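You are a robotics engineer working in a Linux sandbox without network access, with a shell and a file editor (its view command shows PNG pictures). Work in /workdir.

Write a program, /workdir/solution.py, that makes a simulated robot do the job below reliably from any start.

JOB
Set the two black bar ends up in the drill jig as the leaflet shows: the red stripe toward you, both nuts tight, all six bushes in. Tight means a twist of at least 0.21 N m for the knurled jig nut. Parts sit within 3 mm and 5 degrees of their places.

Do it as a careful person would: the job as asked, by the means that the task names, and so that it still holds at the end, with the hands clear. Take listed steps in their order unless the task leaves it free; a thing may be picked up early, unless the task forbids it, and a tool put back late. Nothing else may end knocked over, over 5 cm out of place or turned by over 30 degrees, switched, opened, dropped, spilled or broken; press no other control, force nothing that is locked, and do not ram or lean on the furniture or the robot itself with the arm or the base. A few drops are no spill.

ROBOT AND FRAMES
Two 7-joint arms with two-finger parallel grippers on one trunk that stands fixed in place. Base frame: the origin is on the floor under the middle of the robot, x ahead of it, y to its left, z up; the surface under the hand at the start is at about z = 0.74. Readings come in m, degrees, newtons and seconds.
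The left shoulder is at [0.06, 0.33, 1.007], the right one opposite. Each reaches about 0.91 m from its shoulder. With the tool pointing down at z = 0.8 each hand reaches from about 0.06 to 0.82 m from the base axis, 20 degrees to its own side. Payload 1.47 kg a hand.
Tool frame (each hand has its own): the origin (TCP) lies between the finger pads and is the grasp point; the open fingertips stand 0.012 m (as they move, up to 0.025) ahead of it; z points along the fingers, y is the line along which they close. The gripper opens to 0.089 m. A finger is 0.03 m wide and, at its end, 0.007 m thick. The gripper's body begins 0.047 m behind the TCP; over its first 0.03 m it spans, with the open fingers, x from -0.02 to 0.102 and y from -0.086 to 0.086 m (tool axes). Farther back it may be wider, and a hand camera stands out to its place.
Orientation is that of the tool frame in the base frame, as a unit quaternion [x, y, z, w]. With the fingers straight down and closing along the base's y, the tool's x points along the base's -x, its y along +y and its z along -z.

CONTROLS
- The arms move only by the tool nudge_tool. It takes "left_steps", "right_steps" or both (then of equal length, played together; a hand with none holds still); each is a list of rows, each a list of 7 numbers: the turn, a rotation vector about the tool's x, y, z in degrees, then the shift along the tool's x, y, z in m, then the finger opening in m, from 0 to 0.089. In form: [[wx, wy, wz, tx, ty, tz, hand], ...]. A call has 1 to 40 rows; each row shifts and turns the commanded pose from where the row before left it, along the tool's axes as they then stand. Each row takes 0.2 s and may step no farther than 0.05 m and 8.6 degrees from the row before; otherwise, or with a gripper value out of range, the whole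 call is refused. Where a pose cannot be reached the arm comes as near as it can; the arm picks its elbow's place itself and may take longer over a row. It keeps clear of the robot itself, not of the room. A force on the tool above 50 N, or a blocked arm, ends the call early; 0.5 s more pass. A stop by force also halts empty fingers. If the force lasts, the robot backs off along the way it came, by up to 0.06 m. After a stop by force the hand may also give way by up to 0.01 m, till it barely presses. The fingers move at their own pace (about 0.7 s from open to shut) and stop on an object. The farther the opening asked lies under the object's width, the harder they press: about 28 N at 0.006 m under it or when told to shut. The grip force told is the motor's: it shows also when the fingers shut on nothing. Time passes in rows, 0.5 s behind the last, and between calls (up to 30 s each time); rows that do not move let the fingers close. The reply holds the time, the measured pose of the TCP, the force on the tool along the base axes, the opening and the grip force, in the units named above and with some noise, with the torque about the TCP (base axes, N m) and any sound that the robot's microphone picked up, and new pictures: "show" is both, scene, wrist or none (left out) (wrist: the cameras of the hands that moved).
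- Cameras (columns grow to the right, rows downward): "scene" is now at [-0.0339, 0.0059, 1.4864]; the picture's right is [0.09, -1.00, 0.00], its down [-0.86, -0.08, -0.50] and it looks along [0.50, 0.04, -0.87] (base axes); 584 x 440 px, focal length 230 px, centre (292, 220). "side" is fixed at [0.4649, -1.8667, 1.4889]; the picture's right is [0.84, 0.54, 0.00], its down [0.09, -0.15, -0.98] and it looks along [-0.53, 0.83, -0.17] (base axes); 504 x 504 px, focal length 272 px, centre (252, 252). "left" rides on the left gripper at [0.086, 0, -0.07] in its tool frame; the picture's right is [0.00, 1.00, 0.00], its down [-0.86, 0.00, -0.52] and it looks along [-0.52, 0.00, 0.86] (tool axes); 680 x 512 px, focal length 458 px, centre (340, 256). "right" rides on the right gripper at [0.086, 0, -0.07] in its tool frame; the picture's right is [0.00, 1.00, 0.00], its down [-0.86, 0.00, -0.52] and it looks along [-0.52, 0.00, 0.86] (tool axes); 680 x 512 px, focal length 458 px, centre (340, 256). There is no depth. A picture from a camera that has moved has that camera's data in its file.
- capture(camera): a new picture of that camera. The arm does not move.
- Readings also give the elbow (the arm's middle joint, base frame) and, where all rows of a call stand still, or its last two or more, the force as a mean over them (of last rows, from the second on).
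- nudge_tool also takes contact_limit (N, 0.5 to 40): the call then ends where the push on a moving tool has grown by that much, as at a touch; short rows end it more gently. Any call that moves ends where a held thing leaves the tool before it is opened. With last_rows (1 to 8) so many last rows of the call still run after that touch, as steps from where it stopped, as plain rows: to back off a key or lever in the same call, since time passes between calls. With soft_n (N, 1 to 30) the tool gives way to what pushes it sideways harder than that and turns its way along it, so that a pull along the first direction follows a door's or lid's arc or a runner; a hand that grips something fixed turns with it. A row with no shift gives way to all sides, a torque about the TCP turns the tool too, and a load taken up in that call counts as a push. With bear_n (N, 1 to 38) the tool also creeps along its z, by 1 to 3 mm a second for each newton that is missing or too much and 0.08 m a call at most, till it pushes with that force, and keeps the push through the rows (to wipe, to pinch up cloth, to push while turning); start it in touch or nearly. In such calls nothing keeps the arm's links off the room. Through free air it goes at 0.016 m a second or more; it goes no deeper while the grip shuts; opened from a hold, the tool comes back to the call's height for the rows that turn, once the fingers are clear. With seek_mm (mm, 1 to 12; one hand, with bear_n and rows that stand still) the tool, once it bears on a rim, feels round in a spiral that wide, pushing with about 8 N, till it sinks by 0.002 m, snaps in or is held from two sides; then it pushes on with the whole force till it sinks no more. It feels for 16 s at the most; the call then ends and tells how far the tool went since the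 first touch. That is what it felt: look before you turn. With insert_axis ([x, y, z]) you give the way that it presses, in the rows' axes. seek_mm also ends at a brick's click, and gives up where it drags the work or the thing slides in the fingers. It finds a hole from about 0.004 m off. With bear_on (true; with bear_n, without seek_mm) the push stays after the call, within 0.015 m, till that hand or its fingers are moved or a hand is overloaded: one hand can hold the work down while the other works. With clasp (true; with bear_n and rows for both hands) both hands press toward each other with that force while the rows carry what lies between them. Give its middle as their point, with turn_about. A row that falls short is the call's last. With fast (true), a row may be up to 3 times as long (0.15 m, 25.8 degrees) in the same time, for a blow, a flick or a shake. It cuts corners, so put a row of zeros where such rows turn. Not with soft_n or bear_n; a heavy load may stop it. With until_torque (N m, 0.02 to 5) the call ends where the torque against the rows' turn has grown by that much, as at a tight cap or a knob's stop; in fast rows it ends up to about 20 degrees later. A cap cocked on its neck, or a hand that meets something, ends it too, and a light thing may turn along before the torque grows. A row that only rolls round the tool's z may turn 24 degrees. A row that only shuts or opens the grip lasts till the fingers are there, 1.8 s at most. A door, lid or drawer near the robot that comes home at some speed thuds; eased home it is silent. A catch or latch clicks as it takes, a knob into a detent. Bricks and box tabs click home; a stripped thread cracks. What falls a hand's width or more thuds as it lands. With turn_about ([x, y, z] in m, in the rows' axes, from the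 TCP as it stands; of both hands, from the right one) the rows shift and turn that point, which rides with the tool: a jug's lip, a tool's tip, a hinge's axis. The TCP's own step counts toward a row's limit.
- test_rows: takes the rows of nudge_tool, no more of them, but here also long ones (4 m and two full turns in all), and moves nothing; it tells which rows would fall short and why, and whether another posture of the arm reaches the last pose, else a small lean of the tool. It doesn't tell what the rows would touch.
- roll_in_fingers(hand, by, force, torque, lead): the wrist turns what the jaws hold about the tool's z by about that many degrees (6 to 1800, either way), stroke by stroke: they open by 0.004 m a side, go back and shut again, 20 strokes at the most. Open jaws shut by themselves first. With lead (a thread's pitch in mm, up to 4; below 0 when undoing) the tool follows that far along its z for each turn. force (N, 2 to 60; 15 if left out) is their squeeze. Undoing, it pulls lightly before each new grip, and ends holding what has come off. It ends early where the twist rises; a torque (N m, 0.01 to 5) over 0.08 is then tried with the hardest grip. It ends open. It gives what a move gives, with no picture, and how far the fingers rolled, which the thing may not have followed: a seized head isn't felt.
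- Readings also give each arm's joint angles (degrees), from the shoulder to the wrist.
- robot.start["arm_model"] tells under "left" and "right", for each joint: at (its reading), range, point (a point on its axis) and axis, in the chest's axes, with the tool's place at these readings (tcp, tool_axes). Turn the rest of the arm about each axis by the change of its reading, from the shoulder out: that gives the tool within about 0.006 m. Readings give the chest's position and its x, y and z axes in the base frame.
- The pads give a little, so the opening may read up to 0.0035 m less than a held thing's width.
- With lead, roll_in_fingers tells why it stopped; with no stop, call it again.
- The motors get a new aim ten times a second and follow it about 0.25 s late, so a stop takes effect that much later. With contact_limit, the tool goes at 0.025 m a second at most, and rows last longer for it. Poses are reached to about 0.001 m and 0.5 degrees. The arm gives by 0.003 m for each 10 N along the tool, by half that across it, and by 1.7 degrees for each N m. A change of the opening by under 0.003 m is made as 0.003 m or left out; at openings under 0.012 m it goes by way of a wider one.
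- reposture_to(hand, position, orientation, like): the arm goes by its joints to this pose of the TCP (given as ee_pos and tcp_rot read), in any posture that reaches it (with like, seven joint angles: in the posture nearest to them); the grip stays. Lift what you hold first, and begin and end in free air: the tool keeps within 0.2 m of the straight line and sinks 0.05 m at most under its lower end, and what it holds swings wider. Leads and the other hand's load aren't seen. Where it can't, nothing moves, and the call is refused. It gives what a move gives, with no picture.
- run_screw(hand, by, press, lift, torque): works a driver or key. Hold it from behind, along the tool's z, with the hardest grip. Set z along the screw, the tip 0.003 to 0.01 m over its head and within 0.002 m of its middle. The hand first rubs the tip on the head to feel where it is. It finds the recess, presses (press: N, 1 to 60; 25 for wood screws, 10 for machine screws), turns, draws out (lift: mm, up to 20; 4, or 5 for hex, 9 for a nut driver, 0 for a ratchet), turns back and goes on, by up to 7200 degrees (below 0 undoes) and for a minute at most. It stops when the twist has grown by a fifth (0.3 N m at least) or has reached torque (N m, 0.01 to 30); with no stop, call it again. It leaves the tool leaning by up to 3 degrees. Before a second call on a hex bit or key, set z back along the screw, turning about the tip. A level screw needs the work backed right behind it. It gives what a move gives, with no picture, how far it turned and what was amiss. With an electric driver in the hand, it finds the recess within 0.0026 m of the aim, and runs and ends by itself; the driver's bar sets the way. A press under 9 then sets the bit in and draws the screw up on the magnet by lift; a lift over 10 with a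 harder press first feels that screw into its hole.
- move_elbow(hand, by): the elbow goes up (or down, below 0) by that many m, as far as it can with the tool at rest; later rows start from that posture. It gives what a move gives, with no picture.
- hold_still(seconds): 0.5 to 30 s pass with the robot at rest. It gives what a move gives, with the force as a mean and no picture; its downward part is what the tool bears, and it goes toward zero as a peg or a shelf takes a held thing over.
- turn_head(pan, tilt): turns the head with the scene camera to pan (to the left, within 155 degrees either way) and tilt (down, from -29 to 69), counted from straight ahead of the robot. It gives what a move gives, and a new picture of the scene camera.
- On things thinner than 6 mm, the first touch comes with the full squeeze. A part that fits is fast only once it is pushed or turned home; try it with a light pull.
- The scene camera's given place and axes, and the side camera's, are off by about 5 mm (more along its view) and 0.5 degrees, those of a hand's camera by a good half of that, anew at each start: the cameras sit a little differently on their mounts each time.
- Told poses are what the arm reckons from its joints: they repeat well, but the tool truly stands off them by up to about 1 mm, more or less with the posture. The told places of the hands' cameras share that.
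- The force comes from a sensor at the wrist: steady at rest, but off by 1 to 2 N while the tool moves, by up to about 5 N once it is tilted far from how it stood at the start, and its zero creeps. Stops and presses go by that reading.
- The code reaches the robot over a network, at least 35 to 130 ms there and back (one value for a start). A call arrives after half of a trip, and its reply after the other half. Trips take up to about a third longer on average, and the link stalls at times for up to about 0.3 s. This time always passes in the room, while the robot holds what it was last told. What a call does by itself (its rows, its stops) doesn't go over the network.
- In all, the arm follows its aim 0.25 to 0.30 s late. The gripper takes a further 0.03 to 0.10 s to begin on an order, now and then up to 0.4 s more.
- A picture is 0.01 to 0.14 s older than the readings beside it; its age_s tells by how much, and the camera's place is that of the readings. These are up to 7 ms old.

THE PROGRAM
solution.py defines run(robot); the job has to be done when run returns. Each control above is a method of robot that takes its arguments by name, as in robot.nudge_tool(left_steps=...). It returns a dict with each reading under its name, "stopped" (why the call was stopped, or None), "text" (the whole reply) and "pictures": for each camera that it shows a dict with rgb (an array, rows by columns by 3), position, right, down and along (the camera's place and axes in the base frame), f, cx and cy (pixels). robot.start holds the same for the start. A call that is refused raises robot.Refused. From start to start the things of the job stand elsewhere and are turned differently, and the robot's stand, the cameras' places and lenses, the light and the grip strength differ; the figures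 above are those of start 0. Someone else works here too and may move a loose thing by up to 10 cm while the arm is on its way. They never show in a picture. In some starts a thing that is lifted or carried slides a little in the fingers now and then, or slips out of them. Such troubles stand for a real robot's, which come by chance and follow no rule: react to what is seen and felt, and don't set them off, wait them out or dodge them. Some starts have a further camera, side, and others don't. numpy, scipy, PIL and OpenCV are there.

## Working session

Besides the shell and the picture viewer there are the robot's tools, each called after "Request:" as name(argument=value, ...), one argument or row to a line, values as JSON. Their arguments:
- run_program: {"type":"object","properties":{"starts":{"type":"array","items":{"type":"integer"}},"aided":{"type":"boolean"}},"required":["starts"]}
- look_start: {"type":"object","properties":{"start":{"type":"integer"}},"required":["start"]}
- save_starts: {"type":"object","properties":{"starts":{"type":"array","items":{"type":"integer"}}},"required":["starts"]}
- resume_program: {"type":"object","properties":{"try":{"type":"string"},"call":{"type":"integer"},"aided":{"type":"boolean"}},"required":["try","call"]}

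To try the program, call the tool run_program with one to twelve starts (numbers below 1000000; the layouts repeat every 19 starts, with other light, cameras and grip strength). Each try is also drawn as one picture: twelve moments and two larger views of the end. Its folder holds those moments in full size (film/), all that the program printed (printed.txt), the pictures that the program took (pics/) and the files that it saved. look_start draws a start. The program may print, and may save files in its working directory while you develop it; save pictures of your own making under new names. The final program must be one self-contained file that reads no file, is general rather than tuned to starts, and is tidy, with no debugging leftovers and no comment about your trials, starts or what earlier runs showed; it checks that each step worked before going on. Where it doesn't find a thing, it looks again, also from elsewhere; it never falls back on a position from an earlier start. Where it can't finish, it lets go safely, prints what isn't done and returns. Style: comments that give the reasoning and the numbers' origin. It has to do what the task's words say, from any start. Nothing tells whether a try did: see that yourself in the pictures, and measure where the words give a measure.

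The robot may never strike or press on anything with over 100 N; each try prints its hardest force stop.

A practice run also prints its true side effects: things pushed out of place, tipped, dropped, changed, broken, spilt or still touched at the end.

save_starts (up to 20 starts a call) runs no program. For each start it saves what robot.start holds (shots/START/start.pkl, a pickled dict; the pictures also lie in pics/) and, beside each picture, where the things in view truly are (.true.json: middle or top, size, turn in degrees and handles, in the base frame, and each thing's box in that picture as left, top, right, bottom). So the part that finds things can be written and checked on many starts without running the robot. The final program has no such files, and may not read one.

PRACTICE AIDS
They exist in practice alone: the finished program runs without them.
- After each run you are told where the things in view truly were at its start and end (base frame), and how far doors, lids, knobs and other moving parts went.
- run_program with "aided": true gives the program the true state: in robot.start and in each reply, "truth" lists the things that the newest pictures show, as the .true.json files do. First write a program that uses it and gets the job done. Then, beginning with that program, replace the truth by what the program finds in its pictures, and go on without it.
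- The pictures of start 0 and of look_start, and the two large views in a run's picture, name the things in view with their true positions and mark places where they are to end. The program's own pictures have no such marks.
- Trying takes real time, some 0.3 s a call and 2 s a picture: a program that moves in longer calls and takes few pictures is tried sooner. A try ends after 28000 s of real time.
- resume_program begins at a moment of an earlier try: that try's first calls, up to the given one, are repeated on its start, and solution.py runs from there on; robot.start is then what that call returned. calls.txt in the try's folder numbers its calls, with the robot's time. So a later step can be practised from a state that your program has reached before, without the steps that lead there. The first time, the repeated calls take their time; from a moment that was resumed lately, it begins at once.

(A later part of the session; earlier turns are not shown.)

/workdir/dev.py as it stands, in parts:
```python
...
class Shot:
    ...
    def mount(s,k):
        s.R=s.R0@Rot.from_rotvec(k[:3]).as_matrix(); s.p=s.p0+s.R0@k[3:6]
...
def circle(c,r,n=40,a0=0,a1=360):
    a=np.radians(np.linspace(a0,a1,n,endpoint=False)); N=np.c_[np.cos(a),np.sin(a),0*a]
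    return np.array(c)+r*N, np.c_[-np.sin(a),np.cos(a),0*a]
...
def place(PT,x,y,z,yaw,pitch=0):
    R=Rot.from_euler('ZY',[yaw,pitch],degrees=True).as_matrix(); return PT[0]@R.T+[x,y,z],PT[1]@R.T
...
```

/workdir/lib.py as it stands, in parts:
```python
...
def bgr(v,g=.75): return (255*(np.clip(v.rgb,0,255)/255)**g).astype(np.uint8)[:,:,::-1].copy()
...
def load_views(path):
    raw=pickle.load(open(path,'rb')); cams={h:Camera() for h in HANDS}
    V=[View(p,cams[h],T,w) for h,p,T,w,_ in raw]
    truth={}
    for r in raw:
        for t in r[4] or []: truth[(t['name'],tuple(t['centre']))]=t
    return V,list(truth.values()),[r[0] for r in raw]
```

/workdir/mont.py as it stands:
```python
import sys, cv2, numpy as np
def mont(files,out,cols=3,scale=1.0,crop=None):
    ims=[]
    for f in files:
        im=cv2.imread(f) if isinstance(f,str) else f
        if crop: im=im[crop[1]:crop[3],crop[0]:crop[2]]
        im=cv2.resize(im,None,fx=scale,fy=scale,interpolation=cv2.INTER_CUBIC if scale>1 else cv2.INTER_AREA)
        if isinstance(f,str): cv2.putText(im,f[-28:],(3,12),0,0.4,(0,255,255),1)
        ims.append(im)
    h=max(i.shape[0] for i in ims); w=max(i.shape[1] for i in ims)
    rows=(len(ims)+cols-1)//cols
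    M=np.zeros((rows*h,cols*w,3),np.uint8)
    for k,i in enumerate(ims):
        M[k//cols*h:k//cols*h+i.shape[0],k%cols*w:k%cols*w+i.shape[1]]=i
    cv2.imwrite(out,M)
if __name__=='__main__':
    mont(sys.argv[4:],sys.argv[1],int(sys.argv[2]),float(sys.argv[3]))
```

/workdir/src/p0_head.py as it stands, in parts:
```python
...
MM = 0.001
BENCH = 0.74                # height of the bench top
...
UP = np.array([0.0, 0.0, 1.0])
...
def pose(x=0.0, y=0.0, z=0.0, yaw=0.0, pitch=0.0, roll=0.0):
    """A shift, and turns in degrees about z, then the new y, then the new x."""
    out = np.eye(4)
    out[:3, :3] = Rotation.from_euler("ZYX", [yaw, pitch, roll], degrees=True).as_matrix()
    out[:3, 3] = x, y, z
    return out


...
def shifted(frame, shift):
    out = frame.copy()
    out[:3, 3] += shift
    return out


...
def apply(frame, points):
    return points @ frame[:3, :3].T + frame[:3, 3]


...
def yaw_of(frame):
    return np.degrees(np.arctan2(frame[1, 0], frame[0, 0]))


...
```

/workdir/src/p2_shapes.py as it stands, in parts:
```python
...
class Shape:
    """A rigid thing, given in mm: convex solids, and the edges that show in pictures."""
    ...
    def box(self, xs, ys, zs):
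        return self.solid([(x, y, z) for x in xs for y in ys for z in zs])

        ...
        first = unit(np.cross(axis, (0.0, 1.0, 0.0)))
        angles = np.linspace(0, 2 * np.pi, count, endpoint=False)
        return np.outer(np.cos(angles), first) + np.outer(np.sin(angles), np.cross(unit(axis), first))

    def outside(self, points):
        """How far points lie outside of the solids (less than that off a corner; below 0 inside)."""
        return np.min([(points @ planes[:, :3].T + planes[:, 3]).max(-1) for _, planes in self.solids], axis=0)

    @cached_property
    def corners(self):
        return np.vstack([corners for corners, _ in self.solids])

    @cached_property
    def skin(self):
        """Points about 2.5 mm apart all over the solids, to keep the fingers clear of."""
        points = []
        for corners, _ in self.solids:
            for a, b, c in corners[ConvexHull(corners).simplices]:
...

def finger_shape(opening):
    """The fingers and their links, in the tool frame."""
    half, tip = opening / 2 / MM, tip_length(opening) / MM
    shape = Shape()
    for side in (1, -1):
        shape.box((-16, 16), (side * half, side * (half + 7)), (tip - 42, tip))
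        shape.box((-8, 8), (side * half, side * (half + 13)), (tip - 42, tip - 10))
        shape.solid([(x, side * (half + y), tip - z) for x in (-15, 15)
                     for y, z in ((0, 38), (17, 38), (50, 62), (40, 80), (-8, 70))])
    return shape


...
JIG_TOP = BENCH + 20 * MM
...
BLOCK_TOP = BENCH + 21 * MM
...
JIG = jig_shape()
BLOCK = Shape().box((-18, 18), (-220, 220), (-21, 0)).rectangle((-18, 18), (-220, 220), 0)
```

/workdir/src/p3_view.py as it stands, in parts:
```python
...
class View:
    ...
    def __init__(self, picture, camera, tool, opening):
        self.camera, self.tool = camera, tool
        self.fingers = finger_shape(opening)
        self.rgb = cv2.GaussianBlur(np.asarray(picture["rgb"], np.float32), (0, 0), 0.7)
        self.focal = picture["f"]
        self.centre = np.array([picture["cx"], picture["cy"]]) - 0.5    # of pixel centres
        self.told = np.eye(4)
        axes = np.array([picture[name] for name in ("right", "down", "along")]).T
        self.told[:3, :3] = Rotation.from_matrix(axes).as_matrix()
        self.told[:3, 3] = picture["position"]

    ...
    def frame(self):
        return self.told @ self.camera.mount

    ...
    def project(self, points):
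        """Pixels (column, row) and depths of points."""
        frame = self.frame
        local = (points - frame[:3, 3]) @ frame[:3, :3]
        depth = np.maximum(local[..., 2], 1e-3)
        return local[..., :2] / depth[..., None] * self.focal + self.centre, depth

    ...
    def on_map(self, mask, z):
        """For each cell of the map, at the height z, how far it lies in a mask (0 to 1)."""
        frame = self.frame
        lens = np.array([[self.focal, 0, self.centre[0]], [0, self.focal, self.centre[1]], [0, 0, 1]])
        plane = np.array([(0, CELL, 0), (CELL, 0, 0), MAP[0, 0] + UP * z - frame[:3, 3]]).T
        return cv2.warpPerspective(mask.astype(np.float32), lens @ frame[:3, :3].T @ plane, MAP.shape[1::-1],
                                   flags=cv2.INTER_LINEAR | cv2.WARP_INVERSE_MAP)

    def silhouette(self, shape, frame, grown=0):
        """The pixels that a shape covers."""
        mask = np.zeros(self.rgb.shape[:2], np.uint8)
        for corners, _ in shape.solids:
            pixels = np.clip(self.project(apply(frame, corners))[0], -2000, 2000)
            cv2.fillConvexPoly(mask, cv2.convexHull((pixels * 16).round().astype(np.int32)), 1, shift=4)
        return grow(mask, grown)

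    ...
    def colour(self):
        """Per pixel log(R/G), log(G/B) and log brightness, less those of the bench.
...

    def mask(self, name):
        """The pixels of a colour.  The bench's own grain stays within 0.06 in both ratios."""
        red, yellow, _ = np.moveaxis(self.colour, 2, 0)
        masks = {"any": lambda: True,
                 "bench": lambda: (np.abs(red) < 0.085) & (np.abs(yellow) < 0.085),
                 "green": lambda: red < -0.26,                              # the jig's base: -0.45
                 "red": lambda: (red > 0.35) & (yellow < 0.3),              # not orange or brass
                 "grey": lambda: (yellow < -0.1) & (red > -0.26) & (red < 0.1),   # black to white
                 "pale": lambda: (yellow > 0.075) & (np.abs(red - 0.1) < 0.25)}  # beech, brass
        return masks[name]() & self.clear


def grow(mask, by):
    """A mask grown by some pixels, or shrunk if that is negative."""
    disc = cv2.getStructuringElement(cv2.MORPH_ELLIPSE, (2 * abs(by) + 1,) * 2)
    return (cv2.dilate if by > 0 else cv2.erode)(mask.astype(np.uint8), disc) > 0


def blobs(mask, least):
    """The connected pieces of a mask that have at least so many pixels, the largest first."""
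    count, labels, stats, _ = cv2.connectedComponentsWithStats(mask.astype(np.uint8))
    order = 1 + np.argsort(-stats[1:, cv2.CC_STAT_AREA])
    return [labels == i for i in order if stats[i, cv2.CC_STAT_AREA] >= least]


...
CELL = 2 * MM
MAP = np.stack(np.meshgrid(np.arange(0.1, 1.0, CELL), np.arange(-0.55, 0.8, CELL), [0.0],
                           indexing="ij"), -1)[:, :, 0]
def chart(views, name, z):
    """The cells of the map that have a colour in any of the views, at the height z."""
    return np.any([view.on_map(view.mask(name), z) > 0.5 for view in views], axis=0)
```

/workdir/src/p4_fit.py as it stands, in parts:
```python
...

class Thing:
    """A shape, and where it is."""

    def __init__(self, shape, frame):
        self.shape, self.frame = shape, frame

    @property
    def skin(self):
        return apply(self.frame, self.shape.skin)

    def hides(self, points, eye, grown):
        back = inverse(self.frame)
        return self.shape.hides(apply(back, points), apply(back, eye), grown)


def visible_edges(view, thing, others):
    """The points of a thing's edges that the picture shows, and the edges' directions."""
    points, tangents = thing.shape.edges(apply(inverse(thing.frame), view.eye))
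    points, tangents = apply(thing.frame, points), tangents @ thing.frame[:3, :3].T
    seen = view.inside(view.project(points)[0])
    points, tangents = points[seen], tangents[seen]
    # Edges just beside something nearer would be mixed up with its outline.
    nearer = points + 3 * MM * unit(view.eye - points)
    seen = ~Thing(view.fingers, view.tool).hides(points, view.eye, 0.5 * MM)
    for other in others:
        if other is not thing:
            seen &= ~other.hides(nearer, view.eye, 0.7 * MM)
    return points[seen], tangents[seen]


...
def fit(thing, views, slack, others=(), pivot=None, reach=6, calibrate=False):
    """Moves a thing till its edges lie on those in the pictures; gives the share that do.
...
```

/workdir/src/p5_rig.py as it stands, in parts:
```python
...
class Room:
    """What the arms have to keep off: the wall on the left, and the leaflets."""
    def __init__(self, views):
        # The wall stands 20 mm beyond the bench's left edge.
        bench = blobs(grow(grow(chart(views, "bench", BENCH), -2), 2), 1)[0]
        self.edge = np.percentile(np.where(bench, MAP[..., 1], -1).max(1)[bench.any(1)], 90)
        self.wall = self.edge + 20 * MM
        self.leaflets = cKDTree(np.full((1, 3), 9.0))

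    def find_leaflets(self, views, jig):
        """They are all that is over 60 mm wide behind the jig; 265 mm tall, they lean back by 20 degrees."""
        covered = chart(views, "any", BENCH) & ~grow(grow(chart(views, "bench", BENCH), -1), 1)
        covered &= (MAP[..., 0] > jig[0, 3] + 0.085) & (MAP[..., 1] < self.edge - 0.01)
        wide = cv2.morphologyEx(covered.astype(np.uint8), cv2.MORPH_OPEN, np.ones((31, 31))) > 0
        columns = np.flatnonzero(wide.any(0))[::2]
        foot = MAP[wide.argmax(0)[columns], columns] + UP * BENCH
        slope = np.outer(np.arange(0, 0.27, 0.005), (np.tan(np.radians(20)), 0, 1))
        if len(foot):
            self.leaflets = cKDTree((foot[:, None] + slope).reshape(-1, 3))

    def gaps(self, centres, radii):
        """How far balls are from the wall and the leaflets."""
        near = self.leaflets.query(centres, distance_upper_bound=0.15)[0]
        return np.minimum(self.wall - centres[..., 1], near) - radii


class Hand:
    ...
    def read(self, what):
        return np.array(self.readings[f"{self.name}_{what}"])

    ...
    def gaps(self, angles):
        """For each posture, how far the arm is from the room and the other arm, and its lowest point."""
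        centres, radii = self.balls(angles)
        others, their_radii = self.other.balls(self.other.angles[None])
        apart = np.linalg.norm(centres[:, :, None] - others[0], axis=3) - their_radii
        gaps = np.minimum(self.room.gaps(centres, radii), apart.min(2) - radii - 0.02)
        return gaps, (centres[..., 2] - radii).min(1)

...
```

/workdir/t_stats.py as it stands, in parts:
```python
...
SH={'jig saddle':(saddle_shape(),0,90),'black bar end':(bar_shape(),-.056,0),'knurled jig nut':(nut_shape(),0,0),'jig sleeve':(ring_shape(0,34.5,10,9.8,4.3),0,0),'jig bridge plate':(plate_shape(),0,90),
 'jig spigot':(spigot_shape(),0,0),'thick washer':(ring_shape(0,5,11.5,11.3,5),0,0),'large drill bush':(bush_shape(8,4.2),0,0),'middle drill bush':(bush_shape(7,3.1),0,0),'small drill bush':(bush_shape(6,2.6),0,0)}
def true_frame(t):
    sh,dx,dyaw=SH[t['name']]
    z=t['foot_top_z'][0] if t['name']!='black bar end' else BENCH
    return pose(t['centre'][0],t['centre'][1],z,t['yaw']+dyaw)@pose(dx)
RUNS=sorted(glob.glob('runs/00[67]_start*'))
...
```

```bash
cd /workdir && python3 - <<'EOF'
s=open('src/p3_view.py').read()
old=s[s.index("    def mask(self"):s.index("def grow(")]
new='''    def mask(self, name):
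        """The pixels of a colour.  The bench's own grain stays within 0.06 in both ratios."""
        red, yellow, bright = np.moveaxis(self.colour, 2, 0)
        grey = (yellow < -0.085) & (red > -0.26) & (red < 0.1)
        masks = {"any": lambda: True,
                 "bench": lambda: (np.abs(red) < 0.085) & (np.abs(yellow) < 0.085),
                 "green": lambda: red < -0.26,                          # the jig's base: -0.45
                 "red": lambda: (red > 0.3) & (yellow < 0.3),           # not orange or brass
                 "brass": lambda: (yellow > 0.35) & (red < 0.5),
                 "beech": lambda: (yellow > 0.045) & (yellow < 0.25) & (np.abs(red) < 0.12),
                 "black": lambda: grey & (bright < 0.22),               # its gloss gets that bright
                 "metal": lambda: grey & (bright > -0.4)}               # and its shaded sides that dark
        return masks[name]() & self.clear


'''
s=s.replace(old,new)
s=s.replace('''MAP = np.stack(np.meshgrid(np.arange(0.1, 1.0, CELL), np.arange(-0.55, 0.8, CELL), [0.0],''','''MAP = np.stack(np.meshgrid(np.arange(0.1, 0.9, CELL), np.arange(-0.5, 0.7, CELL), [0.0],''')
open('src/p3_view.py','w').write(s)
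s=open('src/p4_fit.py').read()
s+='''

LEVEL = 4 * MM                          # the map is stacked so far apart, to search in space
LEVELS = BENCH + LEVEL * (np.arange(16) + 0.5)


def search(shape, colour, stances, views, known, area):
    """The place in an area of the map where a shape best fills a colour, and how well (1 at most).

    stances are the poses that it may have at the map's origin.  Its inside has
    to show the colour in all the pictures, and the space round it not.  What
    the known things cover in a picture doesn't count.
    """
    hits, looks = np.zeros((2, len(LEVELS), *MAP.shape[:2]), np.float32)
    for view in views:
        free = view.clear & ~view.covered(known, 2)
        mask = view.mask(colour) & free
        for level, z in enumerate(LEVELS):
            hits[level] += view.on_map(mask, z)
            looks[level] += view.on_map(free, z)
    filled = (hits / np.maximum(looks, 1)) ** 2
    best = (0.0, None)
    for stance in stances:
        inside, around = (np.round((apply(stance, points) - (0, 0, LEVELS[0])) / (CELL, CELL, LEVEL)).astype(int)
                          for points in shape.probes)
        inside, around = (cells[(cells[:, 2] >= 0) & (cells[:, 2] < len(LEVELS))] for cells in (inside, around))
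        middle = inside[np.linalg.norm(inside - inside.mean(0), axis=1).argmin()]
        places = np.argwhere((filled[middle[2]] > 0.2) & area) - middle[:2]
        if len(places) == 0:
            continue
        inside, around = (filled.take((places @ (MAP.shape[1], 1))[:, None]
                                      + cells @ (MAP.shape[1], 1, filled[0].size), mode="clip").mean(1)
                          for cells in (inside, around))
        scores = inside - around
        if scores.max() > best[0]:
            best = scores.max(), shifted(stance, MAP[0, 0] + CELL * np.append(places[scores.argmax()], 0))
    return best
'''
open('src/p4_fit.py','w').write(s)
s=open('src/p3_view.py').read()
old=s[s.index("    def silhouette"):s.index("    @cached_property\n    def colour")]
new='''    def covered(self, things, grown=0):
        """The pixels that things cover."""
        mask = np.zeros(self.rgb.shape[:2], np.uint8)
        for thing in things:
            for corners, _ in thing.shape.solids:
                pixels = np.clip(self.project(apply(thing.frame, corners))[0], -2000, 2000)
                cv2.fillConvexPoly(mask, cv2.convexHull((pixels * 16).round().astype(np.int32)), 1, shift=4)
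        return grow(mask, grown)

    @cached_property
    def clear(self):
        """The pixels that the hand's own fingers leave free (12 px: the mount may be off)."""
        return ~self.covered([self.fingers], 12)

'''
s=s.replace(old,new).replace("self.fingers = finger_shape(opening)","self.fingers = Thing(finger_shape(opening), tool)")
open('src/p3_view.py','w').write(s)
s=open('src/p4_fit.py').read()
th=s[s.index("class Thing"):s.index("def visible_edges")]
s=s.replace(th,'').replace("~Thing(view.fingers, view.tool).hides","~view.fingers.hides")
open('src/p4_fit.py','w').write(s)
s=open('src/p2_shapes.py').read()
s=s.replace("def finger_shape",th+"def finger_shape")
open('src/p2_shapes.py','w').write(s)
s=open('src/p5_rig.py').read()
old=s[s.index("    def find_leaflets"):s.index("    def gaps(self, centres")]
new='''    def survey(self, views):
        """Finds the part of the bench where things may lie, and the leaflets behind it."""
        bench = grow(grow(chart(views, "bench", BENCH), -2), 2) & (MAP[..., 1] < self.edge)
        outline = cv2.convexHull(cv2.findNonZero(blobs(bench, 1)[0].astype(np.uint8)))
        # The leaflets are all that is over 60 mm wide behind the jig.
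        jig = MAP[blobs(chart(views, "green", JIG_TOP), 1)[0]].mean(0)
        covered = chart(views, "any", BENCH) & ~bench
        covered &= (MAP[..., 0] > jig[0] + 0.085) & (MAP[..., 1] < self.edge - 0.01)
        wide = cv2.morphologyEx(covered.astype(np.uint8), cv2.MORPH_OPEN, np.ones((31, 31))) > 0
        self.area = cv2.fillConvexPoly(np.zeros(bench.shape, np.uint8), outline, 1) > np.maximum.accumulate(wide)
        # They are 265 mm tall and lean back by 20 degrees.
        columns = np.flatnonzero(wide.any(0))[::2]
        foot = MAP[wide.argmax(0)[columns], columns] + UP * BENCH
        slope = np.outer(np.arange(0, 0.27, 0.005), (np.tan(np.radians(20)), 0, 1))
        self.leaflets = cKDTree((foot[:, None] + slope).reshape(-1, 3))

'''
s=s.replace(old,new).replace("cKDTree(np.full((1, 3), 9.0))","cKDTree(np.zeros((0, 3)))\n        self.area = None")
open('src/p5_rig.py','w').write(s)
EOF
cat > t_find.py <<'EOF'
from t_stats import *
def turned(z,span,step): return [pose(z=z,yaw=a) for a in np.arange(-span/2,span/2,step)]
ims=[]
for d in RUNS:
    V,T,H=load_views(d+'/views.pkl'); t0=time.time()
    room=Room(V[:2]); S=V[2:6]; room.survey(V[:6])
    sc,F=search(JIG,'green',turned(JIG_TOP,20,2),S,[],room.area); jig=Thing(JIG,F)
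    q=fit(jig,V[6:10],(10,10,0,0,0,3),reach=14,calibrate=True)
    j2=Thing(JIG,jig.frame); q2=fit(j2,V[10:14],(3,3,0,0,0,1),reach=14,calibrate=True)
    mt=lambda c:np.r_[c.mount[:3,3]*1e3,Rotation.from_matrix(c.mount[:3,:3]).as_rotvec(degrees=True)].round(2)
    print(d[9:],'jig %.2f %.2f %.2f'%(sc,q,q2),(jig.frame[:2,3]*1e3).round(1),'%.2f'%yaw_of(jig.frame),(j2.frame[:2,3]*1e3).round(1),'%.2f'%yaw_of(j2.frame),mt(V[6].camera))
    known=[jig]; line=''
    for name,shape,col,st,n in [('jig parts block',BLOCK,'beech',turned(BLOCK_TOP,40,1),1),('jig bridge plate',SH['jig bridge plate'][0],'metal',turned(BENCH,180,2),1),('black bar end',SH['black bar end'][0],'black',turned(BENCH,360,4),2),
          ('jig sleeve',SH['jig sleeve'][0],'red',turned(BENCH,1,1),2),('jig saddle',SH['jig saddle'][0],'metal',turned(BENCH,180,8),2),('knurled jig nut',SH['knurled jig nut'][0],'black',turned(BENCH,1,1),2)]:
        extra=[]
        for k in range(n+(n>1)):
            sc,F=search(shape,col,st,S,known+extra,room.area)
            if F is None: line+=' | none'; continue
            th=Thing(shape,F); q=fit(th,S,(3,3,.3,.3,.5,4),known,reach=5)
            c=[t for t in T if t['name']==name]
            P=[(true_frame(t) if name in SH else pose(*t['centre'])) for t in c]
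            e=min([np.linalg.norm((p-th.frame)[:2,3]) for p in P] or [9])*1e3
            line+=(' | %s %.2f %.2f %.1f'%(name.split()[-1][:3],sc,q,e)) if k<n else ' (%.2f %.2f)'%(sc,q)
            if k<n: known.append(th)
            if shape is BLOCK:
                known.append(Thing(Shape().box((-16,16),(-220,220),(0,33)),th.frame))
    print('   ',line,'%.1fs'%(time.time()-t0))
    im=np.zeros(room.area.shape+(3,),np.uint8); im[room.area]=(60,100,150)
    for th in known:
        ij=((th.skin-MAP[0,0])[:,:2]/CELL).round().astype(int); im[ij[:,0],ij[:,1]]=255
    ij=((room.leaflets.data-MAP[0,0])[:,:2]/CELL).round().astype(int); ij=ij[ij[:,0]<400]; im[ij[:,0],ij[:,1]]=(0,200,0)
    ims.append(im[::-1,::-1].copy())
mont(ims,'v/a.png',4,.6)
EOF
python3 t_find.py
```

```text
start0 jig 0.50 0.96 0.97 [458.  109.5] -0.23 [457.3 109.9] -0.12 [ 1.06 -0.83 -0.07 -0.04  0.18  0.14]
     | blo 0.44 0.36 20.8 | pla 0.50 0.78 0.8 | end 0.66 0.71 1.9 | end 0.61 0.73 1.2 (0.50 0.26) | sle 0.91 0.85 1.4 | sle 0.78 0.87 1.2 (0.28 0.31) | sad 0.77 0.84 1.2 | sad 0.76 0.90 1.3 (0.62 0.35) | nut 0.80 0.70 1.0 | nut 0.80 0.61 1.7 (0.59 0.31) 5.9s
start7 jig 0.48 0.97 0.95 [458.1  59.9] -0.10 [458.2  60.5] -0.34 [ 4.48 -1.74  2.89  0.18 -0.02 -0.04]
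     | blo 0.41 0.48 24.7 | pla 0.50 0.90 1.0 | end 0.63 0.44 4.6 | end 0.56 0.36 216.7 (0.54 0.38) | sle 0.87 0.88 0.7 | sle 0.86 0.94 1.2 (0.26 0.52) | sad 0.71 0.94 0.7 | sad 0.68 0.33 5.2 (0.61 0.22) | nut 0.75 0.75 1.1 | nut 0.55 0.45 251.6 (0.54 0.59) 6.0s
start10 jig 0.53 0.97 0.96 [507.9 109.9] -0.23 [507.7 109.5] 0.05 [ 1.13 -0.98 -5.49  0.04 -0.05 -0.02]
     | blo 0.37 0.60 9.6 | pla 0.49 0.85 2.0 | end 0.62 0.49 6.8 | end 0.52 0.24 146.2 (0.51 0.76) | sle 0.89 0.73 1.3 | sle 0.87 0.80 1.1 (0.28 0.43) | sad 0.82 0.84 1.0 | sad 0.75 0.80 1.2 (0.66 0.50) | nut 0.79 0.76 1.2 | nut 0.52 0.77 1.0 (0.50 0.36) 5.7s
start11 jig 0.50 0.97 0.97 [556.9  59.6] -0.11 [557.6  60.4] -0.14 [ 1.84 -0.13  2.42 -0.03  0.08  0.01]
     | blo 0.38 0.43 4.7 | pla 0.49 0.96 1.1 | end 0.62 0.45 4.6 | end 0.51 0.39 129.0 (0.50 0.34) | sle 0.82 0.95 1.3 | sle 0.75 0.95 1.7 (0.24 0.50) | sad 0.82 0.90 1.1 | sad 0.69 0.49 3.2 (0.63 0.33) | nut 0.79 0.79 2.2 | nut 0.75 0.82 2.2 (0.59 0.44) 5.2s
start13 jig 0.51 0.97 0.96 [507.3  61.2] -0.13 [507.6  60.3] -0.08 [-2.19 -0.73  1.74 -0.03 -0.15 -0.08]
     | blo 0.39 0.42 51.2 | pla 0.49 0.19 18.0 | end 0.62 0.35 12.5 | end 0.56 0.38 11.1 (0.53 0.23) | sle 0.89 0.69 0.2 | sle 0.75 0.94 1.0 (0.28 0.47) | sad 0.83 0.76 0.4 | sad 0.67 0.56 6.9 (0.61 0.33) | nut 0.78 0.82 0.8 | nut 0.73 0.92 1.4 (0.57 0.33) 6.1s
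start15 jig 0.50 0.93 0.96 [557.3  60.3] 0.05 [556.5  59.9] 0.12 [ 1.86 -1.51  1.57 -0.04 -0.07 -0.17]
     | blo 0.35 0.79 9.6 | pla 0.50 0.67 0.1 | end 0.63 0.35 11.3 | end 0.60 0.26 139.1 (0.57 0.68) | sle 0.82 0.89 0.9 | sle 0.78 0.90 0.4 (0.27 0.39) | sad 0.80 0.86 0.7 | sad 0.74 0.80 0.1 (0.66 0.08) | nut 0.79 0.69 0.7 | nut 0.54 0.26 277.0 (0.59 0.07) 6.1s
start17 jig 0.50 0.97 0.92 [507.9 110.6] -0.07 [507.3 110. ] -0.10 [-0.09 -1.99  1.53  0.04  0.02  0.05]
     | blo 0.39 0.52 22.5 | pla 0.51 0.98 0.5 | end 0.65 0.18 499.2 | end 0.64 0.85 0.1 (0.59 0.31) | sle 0.86 0.76 0.5 | sle 0.81 0.97 0.4 (0.27 0.52) | sad 0.82 0.95 0.3 | sad 0.77 0.90 0.5 (0.64 0.29) | nut 0.82 0.88 0.5 | nut 0.82 0.78 0.8 (0.59 0.51) 5.7s
start2 jig 0.51 0.91 0.93 [556.5 159.6] -0.26 [557.6 160.1] -0.22 [ 3.15 -0.24 -3.66  0.23 -0.13 -0.16]
     | blo 0.36 0.53 13.2 | pla 0.49 0.64 1.4 | end 0.62 0.25 130.7 | end 0.55 0.38 5.2 (0.45 0.20) | sle 0.81 0.91 2.2 | sle 0.81 0.76 2.2 (0.23 0.35) | sad 0.81 0.59 0.7 | sad 0.76 0.71 2.0 (0.55 0.24) | nut 0.82 0.60 2.6 | nut 0.78 0.68 1.9 (0.60 0.41) 5.5s
start4 jig 0.51 0.98 0.97 [457.3 110.4] -0.03 [457.3 110.5] 0.32 [ 2.99  0.17  2.17  0.05 -0.   -0.05]
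     | blo 0.42 0.63 25.6 | pla 0.50 0.98 0.3 | end 0.62 0.86 0.6 | end 0.56 0.32 122.1 (0.51 0.33) | sle 0.90 0.74 1.0 | sle 0.84 0.84 0.5 (0.30 0.48) | sad 0.80 0.91 0.4 | sad 0.76 0.88 1.1 (0.63 0.19) | nut 0.80 0.88 1.7 | nut 0.78 0.80 0.4 (0.53 0.41) 5.4s
start6 jig 0.53 0.98 0.98 [557.9  59.8] 0.11 [557.6  59.9] -0.18 [-1.07 -1.67 -5.98 -0.26  0.05  0.07]
     | blo 0.37 0.34 6.3 | pla 0.48 0.95 0.9 | end 0.61 0.79 0.4 | end 0.53 0.13 382.2 (0.52 0.32) | sle 0.91 0.83 0.8 | sle 0.73 1.00 1.4 (0.27 0.49) | sad 0.83 0.92 0.3 | sad 0.69 0.43 8.8 (0.63 0.06) | nut 0.81 0.85 1.1 | nut 0.79 0.88 0.5 (0.59 0.04) 5.4s
start8 jig 0.49 0.96 0.97 [557.9 161.1] 0.06 [557.3 160.6] 0.09 [ 2.05 -3.45  3.57 -0.17  0.08  0.02]
     | blo 0.34 0.40 18.9 | pla 0.48 0.98 1.7 | end 0.60 0.43 8.9 | end 0.57 0.31 88.2 (0.54 0.84) | sle 0.90 0.96 1.1 | sle 0.82 0.98 1.3 (0.23 0.47) | sad 0.79 0.93 1.4 | sad 0.69 0.94 1.9 (0.58 0.48) | nut 0.78 0.82 1.7 | nut 0.71 0.37 312.0 (0.51 0.85) 5.6s
start9 jig 0.53 0.98 0.80 [507.6 109.8] -0.02 [508.1 109.7] 0.31 [-1.2   1.31  4.48 -0.12  0.03  0.06]
     | blo 0.40 0.78 18.2 | pla 0.50 0.98 1.0 | end 0.61 0.35 10.1 | end 0.60 0.29 295.8 (0.58 0.21) | sle 0.89 0.77 0.6 | sle 0.74 1.00 1.0 (0.27 0.47) | sad 0.82 0.88 0.8 | sad 0.75 0.94 0.9 (0.63 0.32) | nut 0.81 0.81 0.6 | nut 0.74 0.93 0.3 (0.54 0.18) 6.0s
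```

```bash
cd /workdir && python3 - <<'EOF'
s=open('src/p4_fit.py').read()
s=s[:s.index("LEVEL = 4")]+'''def search(shape, colour, stances, views, known, area):
    """Places in an area of the map where a shape's outline fits a patch of colour, the best first.

    stances are poses that it may have, at any place but all at one height.  The
    pictures are laid on the map at that height; what known things cover there
    counts neither for nor against.
    """
    middles = [apply(stance, shape.corners.min(0) + shape.corners.max(0)) / 2 + stance[:3, 3] / 2 for stance in stances]
    z = middles[0][2]
    half = int(np.linalg.norm(np.ptp(shape.corners, axis=0)) / 2 / CELL) + 12
    free = [view.clear & ~view.covered(known, 2) for view in views]
    seen = np.array([view.on_map(mask, z) for view, mask in zip(views, free)])
    hits = np.array([view.on_map(mask & view.mask(colour), z) for view, mask in zip(views, free)])
    evidence = np.pad(2 * hits - seen, ((0, 0), (half, half), (half, half)))
    least = 0.3 * ConvexHull(apply(stances[0], shape.corners)[:, :2]).volume / CELL ** 2
    places = []
    for blob in blobs((hits.max(0) > 0.5) & area, least):
        left, top, width, height = cv2.boundingRect(blob.astype(np.uint8))
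        centre = MAP[blob].mean(0) + UP * z
        shown = seen[:, blob].mean(1)
        best = (0.0, None)
        for stance, middle in zip(stances, middles):
            scores = np.zeros((height, width))
            for index in np.flatnonzero(shown > 0.1):
                eye = views[index].eye - centre
                outline = np.zeros((2 * half + 1,) * 2, np.uint8)
                for corners, _ in shape.solids:
                    rays = apply(stance, corners) - middle - eye
                    cells = (eye - rays * eye[2] / rays[:, 2:])[:, 1::-1] / CELL + half
                    cv2.fillConvexPoly(outline, cv2.convexHull((cells * 16).round().astype(np.int32)), 1, shift=4)
                inside, around = grow(outline, -1), grow(outline, 3) > outline
                pattern = (inside / inside.sum() - around / around.sum()).astype(np.float32)
                window = evidence[index, top:top + height + 2 * half, left:left + width + 2 * half]
                scores += cv2.matchTemplate(window, pattern, cv2.TM_CCORR) / 2 / max(shown.sum(), 1)
            if scores.max() > best[0]:
                row, column = np.unravel_index(scores.argmax(), scores.shape)
                best = scores.max(), shifted(stance, MAP[top + row, left + column] - middle * (1, 1, 0))
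        places += [best] * (best[0] > 0.25)
    return [frame for _, frame in sorted(places, key=lambda place: -place[0])]


def agreement(thing, colour, views, known):
    """The share of a colour within a thing's outline, less its share just outside."""
    counts = np.zeros((2, 2))
    for view in views:
        outline = view.covered([thing])
        free = view.clear & ~view.covered([other for other in known if other is not thing], 2)
        mask = view.mask(colour)
        for row, region in enumerate((grow(outline, -1) & free, grow(outline, 6) & ~grow(outline, 2) & free)):
            counts[row] += np.sum(mask & region), np.sum(region)
    inside, around = counts[:, 0] / np.maximum(counts[:, 1], 30)
    return inside - around
'''
open('src/p4_fit.py','w').write(s)
s=open('t_find.py').read()
s=s.replace("sc,F=search(JIG,'green',turned(JIG_TOP,20,2),S,[],room.area); jig=Thing(JIG,F)","F=search(JIG,'green',turned(JIG_TOP,20,2),S,[],room.area); jig=Thing(JIG,F[0]); sc=agreement(jig,'green',S,[])")
s=s.replace("""sc,F=search(shape,col,st,S,known+extra,room.area)
            if F is None: line+=' | none'; continue
            th=Thing(shape,F); q=fit(th,S,(3,3,.3,.3,.5,4),known,reach=5)""","""F=search(shape,col,st,S,known+extra,room.area)
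            if not F: line+=' (none)'; continue
            th=Thing(shape,F[0]); q=fit(th,S,(3,3,.3,.3,.5,4),known,reach=5); sc=agreement(th,col,S,known)""")
s=s.replace("    print(d[9:],'jig","    0 and print(d[9:],'jig").replace("print('   ',line","print(d[14:],'%.2f'%agreement(jig,'green',S,[]),line").replace("360,4","360,5")
open('t_find.py','w').write(s)
EOF
python3 t_find.py
```

```text
Traceback (most recent call last):
  File "/workdir/t_find.py", line 7, in <module>
    F=search(JIG,'green',turned(JIG_TOP,20,2),S,[],room.area); jig=Thing(JIG,F[0]); sc=agreement(jig,'green',S,[])
  File "/workdir/src/p4_fit.py", line 130, in search
    places += [best] * (best[0] > 0.25)
              ~~~~~~~^~~~~~~~~~~~~~~~~~
TypeError: can't multiply sequence by non-int of type 'numpy.bool'
```

```bash
cd /workdir && python3 - <<'EOF'
s=open('src/p4_fit.py').read()
s=s.replace("        places += [best] * (best[0] > 0.25)\n","        places.append(best)\n").replace("return [frame for _, frame in sorted(places, key=lambda place: -place[0])]","return [frame for score, frame in sorted(places, key=lambda place: -place[0]) if score > 0.25]")
s=s.replace("[apply(stance, shape.corners.min(0) + shape.corners.max(0)) / 2 + stance[:3, 3] / 2 for stance in stances]","[apply(stance, (shape.corners.min(0) + shape.corners.max(0)) / 2) for stance in stances]")
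open('src/p4_fit.py','w').write(s)
EOF
python3 t_find.py
```

```text
0 0.97  | blo 0.78 0.69 5.9 | pla 0.95 0.80 0.8 | end 0.84 0.71 1.8 | end 0.75 0.72 1.2 (0.27 0.19) | sle 0.99 0.86 1.4 | sle 0.99 0.87 1.2 (none) | sad 0.96 0.87 1.2 | sad 0.95 0.91 1.3 (0.58 0.34) | nut 0.86 0.63 1.5 | nut 0.80 0.70 0.9 (0.55 0.41) 5.8s
7 0.97  | blo 0.68 0.85 0.3 | pla 0.94 0.91 1.0 | end 0.87 0.70 1.2 | end 0.57 0.76 0.8 (0.55 0.37) | sle 0.98 0.89 0.7 | sle 0.98 0.96 1.2 (none) | sad 0.98 0.94 0.6 | sad 0.54 0.46 376.3 (0.88 0.90) | nut 0.89 0.77 1.1 | nut 0.73 0.85 1.0 (0.54 0.49) 6.7s
10 0.97  | blo 0.74 0.63 5.6 | pla 0.93 0.87 1.9 | end 0.84 0.75 2.4 | end 0.63 0.75 0.9 (0.50 0.30) | sle 0.97 0.82 1.0 | sle 0.95 0.75 1.3 (none) | sad 0.98 0.85 1.0 | sad 0.91 0.81 1.2 (0.59 0.15) | nut 0.84 0.79 1.2 | nut 0.76 0.77 0.9 (0.43 0.20) 6.1s
11 0.96  | blo 0.74 0.90 1.6 | pla 0.95 0.96 1.1 | end 0.81 0.81 0.9 | end 0.52 0.80 1.8 (0.44 0.32) | sle 0.98 0.95 1.3 | sle 0.97 0.95 1.7 (none) | sad 0.97 0.90 1.1 | sad 0.87 0.91 1.4 (0.00 0.95) | nut 0.84 0.85 2.1 | nut 0.81 0.80 2.2 (0.52 0.41) 6.8s
13 0.96  | blo 0.77 0.88 0.9 | pla 0.91 0.90 1.6 | end 0.84 0.80 0.5 | end 0.69 0.87 1.1 (0.58 0.28) | sle 0.98 0.70 0.2 | sle 0.96 0.94 1.0 (none) | sad 0.99 0.75 0.4 | sad 0.59 0.40 294.9 (0.76 0.86) | nut 0.84 0.91 1.4 | nut 0.84 0.82 0.8 (0.22 0.08) 6.4s
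15 0.96  | blo 0.74 0.81 8.0 | pla 0.90 0.67 0.1 | end 0.83 0.62 1.0 | end 0.69 0.68 0.3 (0.36 0.11) | sle 0.98 0.89 0.9 | sle 0.96 0.92 0.4 (none) | sad 0.98 0.86 0.7 | sad 0.83 0.80 0.1 (0.25 0.13) | nut 0.84 0.66 0.7 | nut 0.61 0.71 0.7 (0.00 0.66) 6.1s
17 0.97  | blo 0.70 0.93 0.5 | pla 0.93 0.98 0.4 | end 0.88 0.84 0.0 | end 0.77 0.91 0.1 (0.61 0.29) | sle 0.99 0.98 0.4 | sle 0.96 0.80 0.4 (none) | sad 1.00 0.90 0.5 | sad 0.97 0.94 0.4 (0.56 0.45) | nut 0.91 0.78 0.7 | nut 0.91 0.88 0.4 (0.39 0.18) 7.0s
2 0.97  | blo 0.72 0.58 0.9 | pla 0.92 0.64 1.4 | end 0.47 0.41 6.5 | end 0.71 0.62 1.9 (0.35 0.28) | sle 0.97 0.90 2.2 | sle 0.96 0.77 2.2 (none) | sad 1.00 0.59 0.7 | sad 0.92 0.72 2.0 (0.61 0.36) | nut 0.93 0.68 1.9 | nut 0.83 0.60 2.7 (0.46 0.23) 7.7s
4 0.97  | blo 0.78 0.93 1.5 | pla 0.94 0.98 0.3 | end 0.83 0.86 0.6 | end 0.72 0.93 1.1 (0.46 0.21) | sle 0.96 0.74 1.0 | sle 0.96 0.84 0.5 (none) | sad 0.89 0.88 1.1 | sad 0.94 0.91 0.4 (0.40 0.37) | nut 0.88 0.80 0.4 | nut 0.80 0.88 1.7 (0.49 0.40) 5.7s
6 0.97  | blo 0.71 0.78 11.9 | pla 0.63 0.29 342.5 | end 0.86 0.80 0.4 | end 0.63 0.88 1.1 (0.20 0.13) | sle 0.99 1.00 1.4 | sle 0.98 0.83 0.8 (0.45 0.21) | sad 1.00 0.92 0.3 | sad 0.90 0.95 1.0 (0.94 0.17) | nut 0.88 0.81 1.3 | nut 0.80 0.88 0.5 (0.00 0.28) 7.0s
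8 0.96  | blo 0.63 0.89 1.4 | pla 0.93 0.98 1.7 | end 0.90 0.85 1.7 | end 0.72 0.84 1.5 (0.49 0.32) | sle 0.99 0.97 1.3 | sle 0.96 0.95 1.1 (none) | sad 0.98 0.94 1.8 | sad 1.00 0.94 1.4 (0.59 0.33) | nut 0.92 0.82 1.7 | nut 0.80 0.85 1.4 (0.43 0.40) 6.5s
9 0.96  | blo 0.78 0.92 0.5 | pla 0.94 0.98 1.1 | end 0.86 0.80 0.4 | end 0.75 0.86 0.8 (0.61 0.23) | sle 0.90 0.78 0.5 | sle 0.99 1.00 1.0 (none) | sad 1.00 0.88 0.8 | sad 0.88 0.94 0.8 (0.56 0.40) | nut 0.87 0.80 0.6 | nut 0.84 0.94 0.3 (0.54 0.42) 6.7s
```

```bash
cd /workdir && cat >> lib.py <<'EOF'
def mask_im(v):
    im=np.zeros(v.rgb.shape,np.uint8); im[v.mask('bench')]=(40,70,100); im[v.mask('beech')]=(0,200,200); im[v.mask('green')]=(0,160,0); im[v.mask('red')]=(0,0,255); im[v.mask('brass')]=(0,140,255)
    b,m=v.mask('black'),v.mask('metal'); im[b]=(255,0,0); im[m]=(255,255,255); im[b&m]=(255,150,150); return im
def overlay(v,things,others=(),z=1,crop=None,pad=30,g=.65):
    im=cv2.resize(bgr(v,g),None,fx=z,fy=z,interpolation=cv2.INTER_CUBIC); U=[]
    for t in things:
        P,_=visible_edges(v,t,others); uv=v.project(P)[0]; U.append(uv)
        for u,w in (uv+.5)*z-.5: cv2.circle(im,(int(round(u)),int(round(w))),1 if z>1 else 0,(0,255,0),-1)
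    if crop and len(np.vstack(U)):
        U=np.vstack(U); lo=np.maximum(U.min(0)-pad,0).astype(int)*z; hi=(U.max(0)+pad).astype(int)*z; im=im[lo[1]:hi[1],lo[0]:hi[0]]
    return im
EOF
python3 -c "
from lib import *
ims=[]
for d,k in (('runs/006_start7',4),('runs/007_start13',4),('runs/007_start6',3)):
    V,T,H=load_views(d+'/views.pkl'); V[0].colour; ims+=[bgr(V[k]),mask_im(V[k])]
mont(ims[::2]+ims[1::2],'v/a.png',3,.8)"
```

```text
(no output)
```

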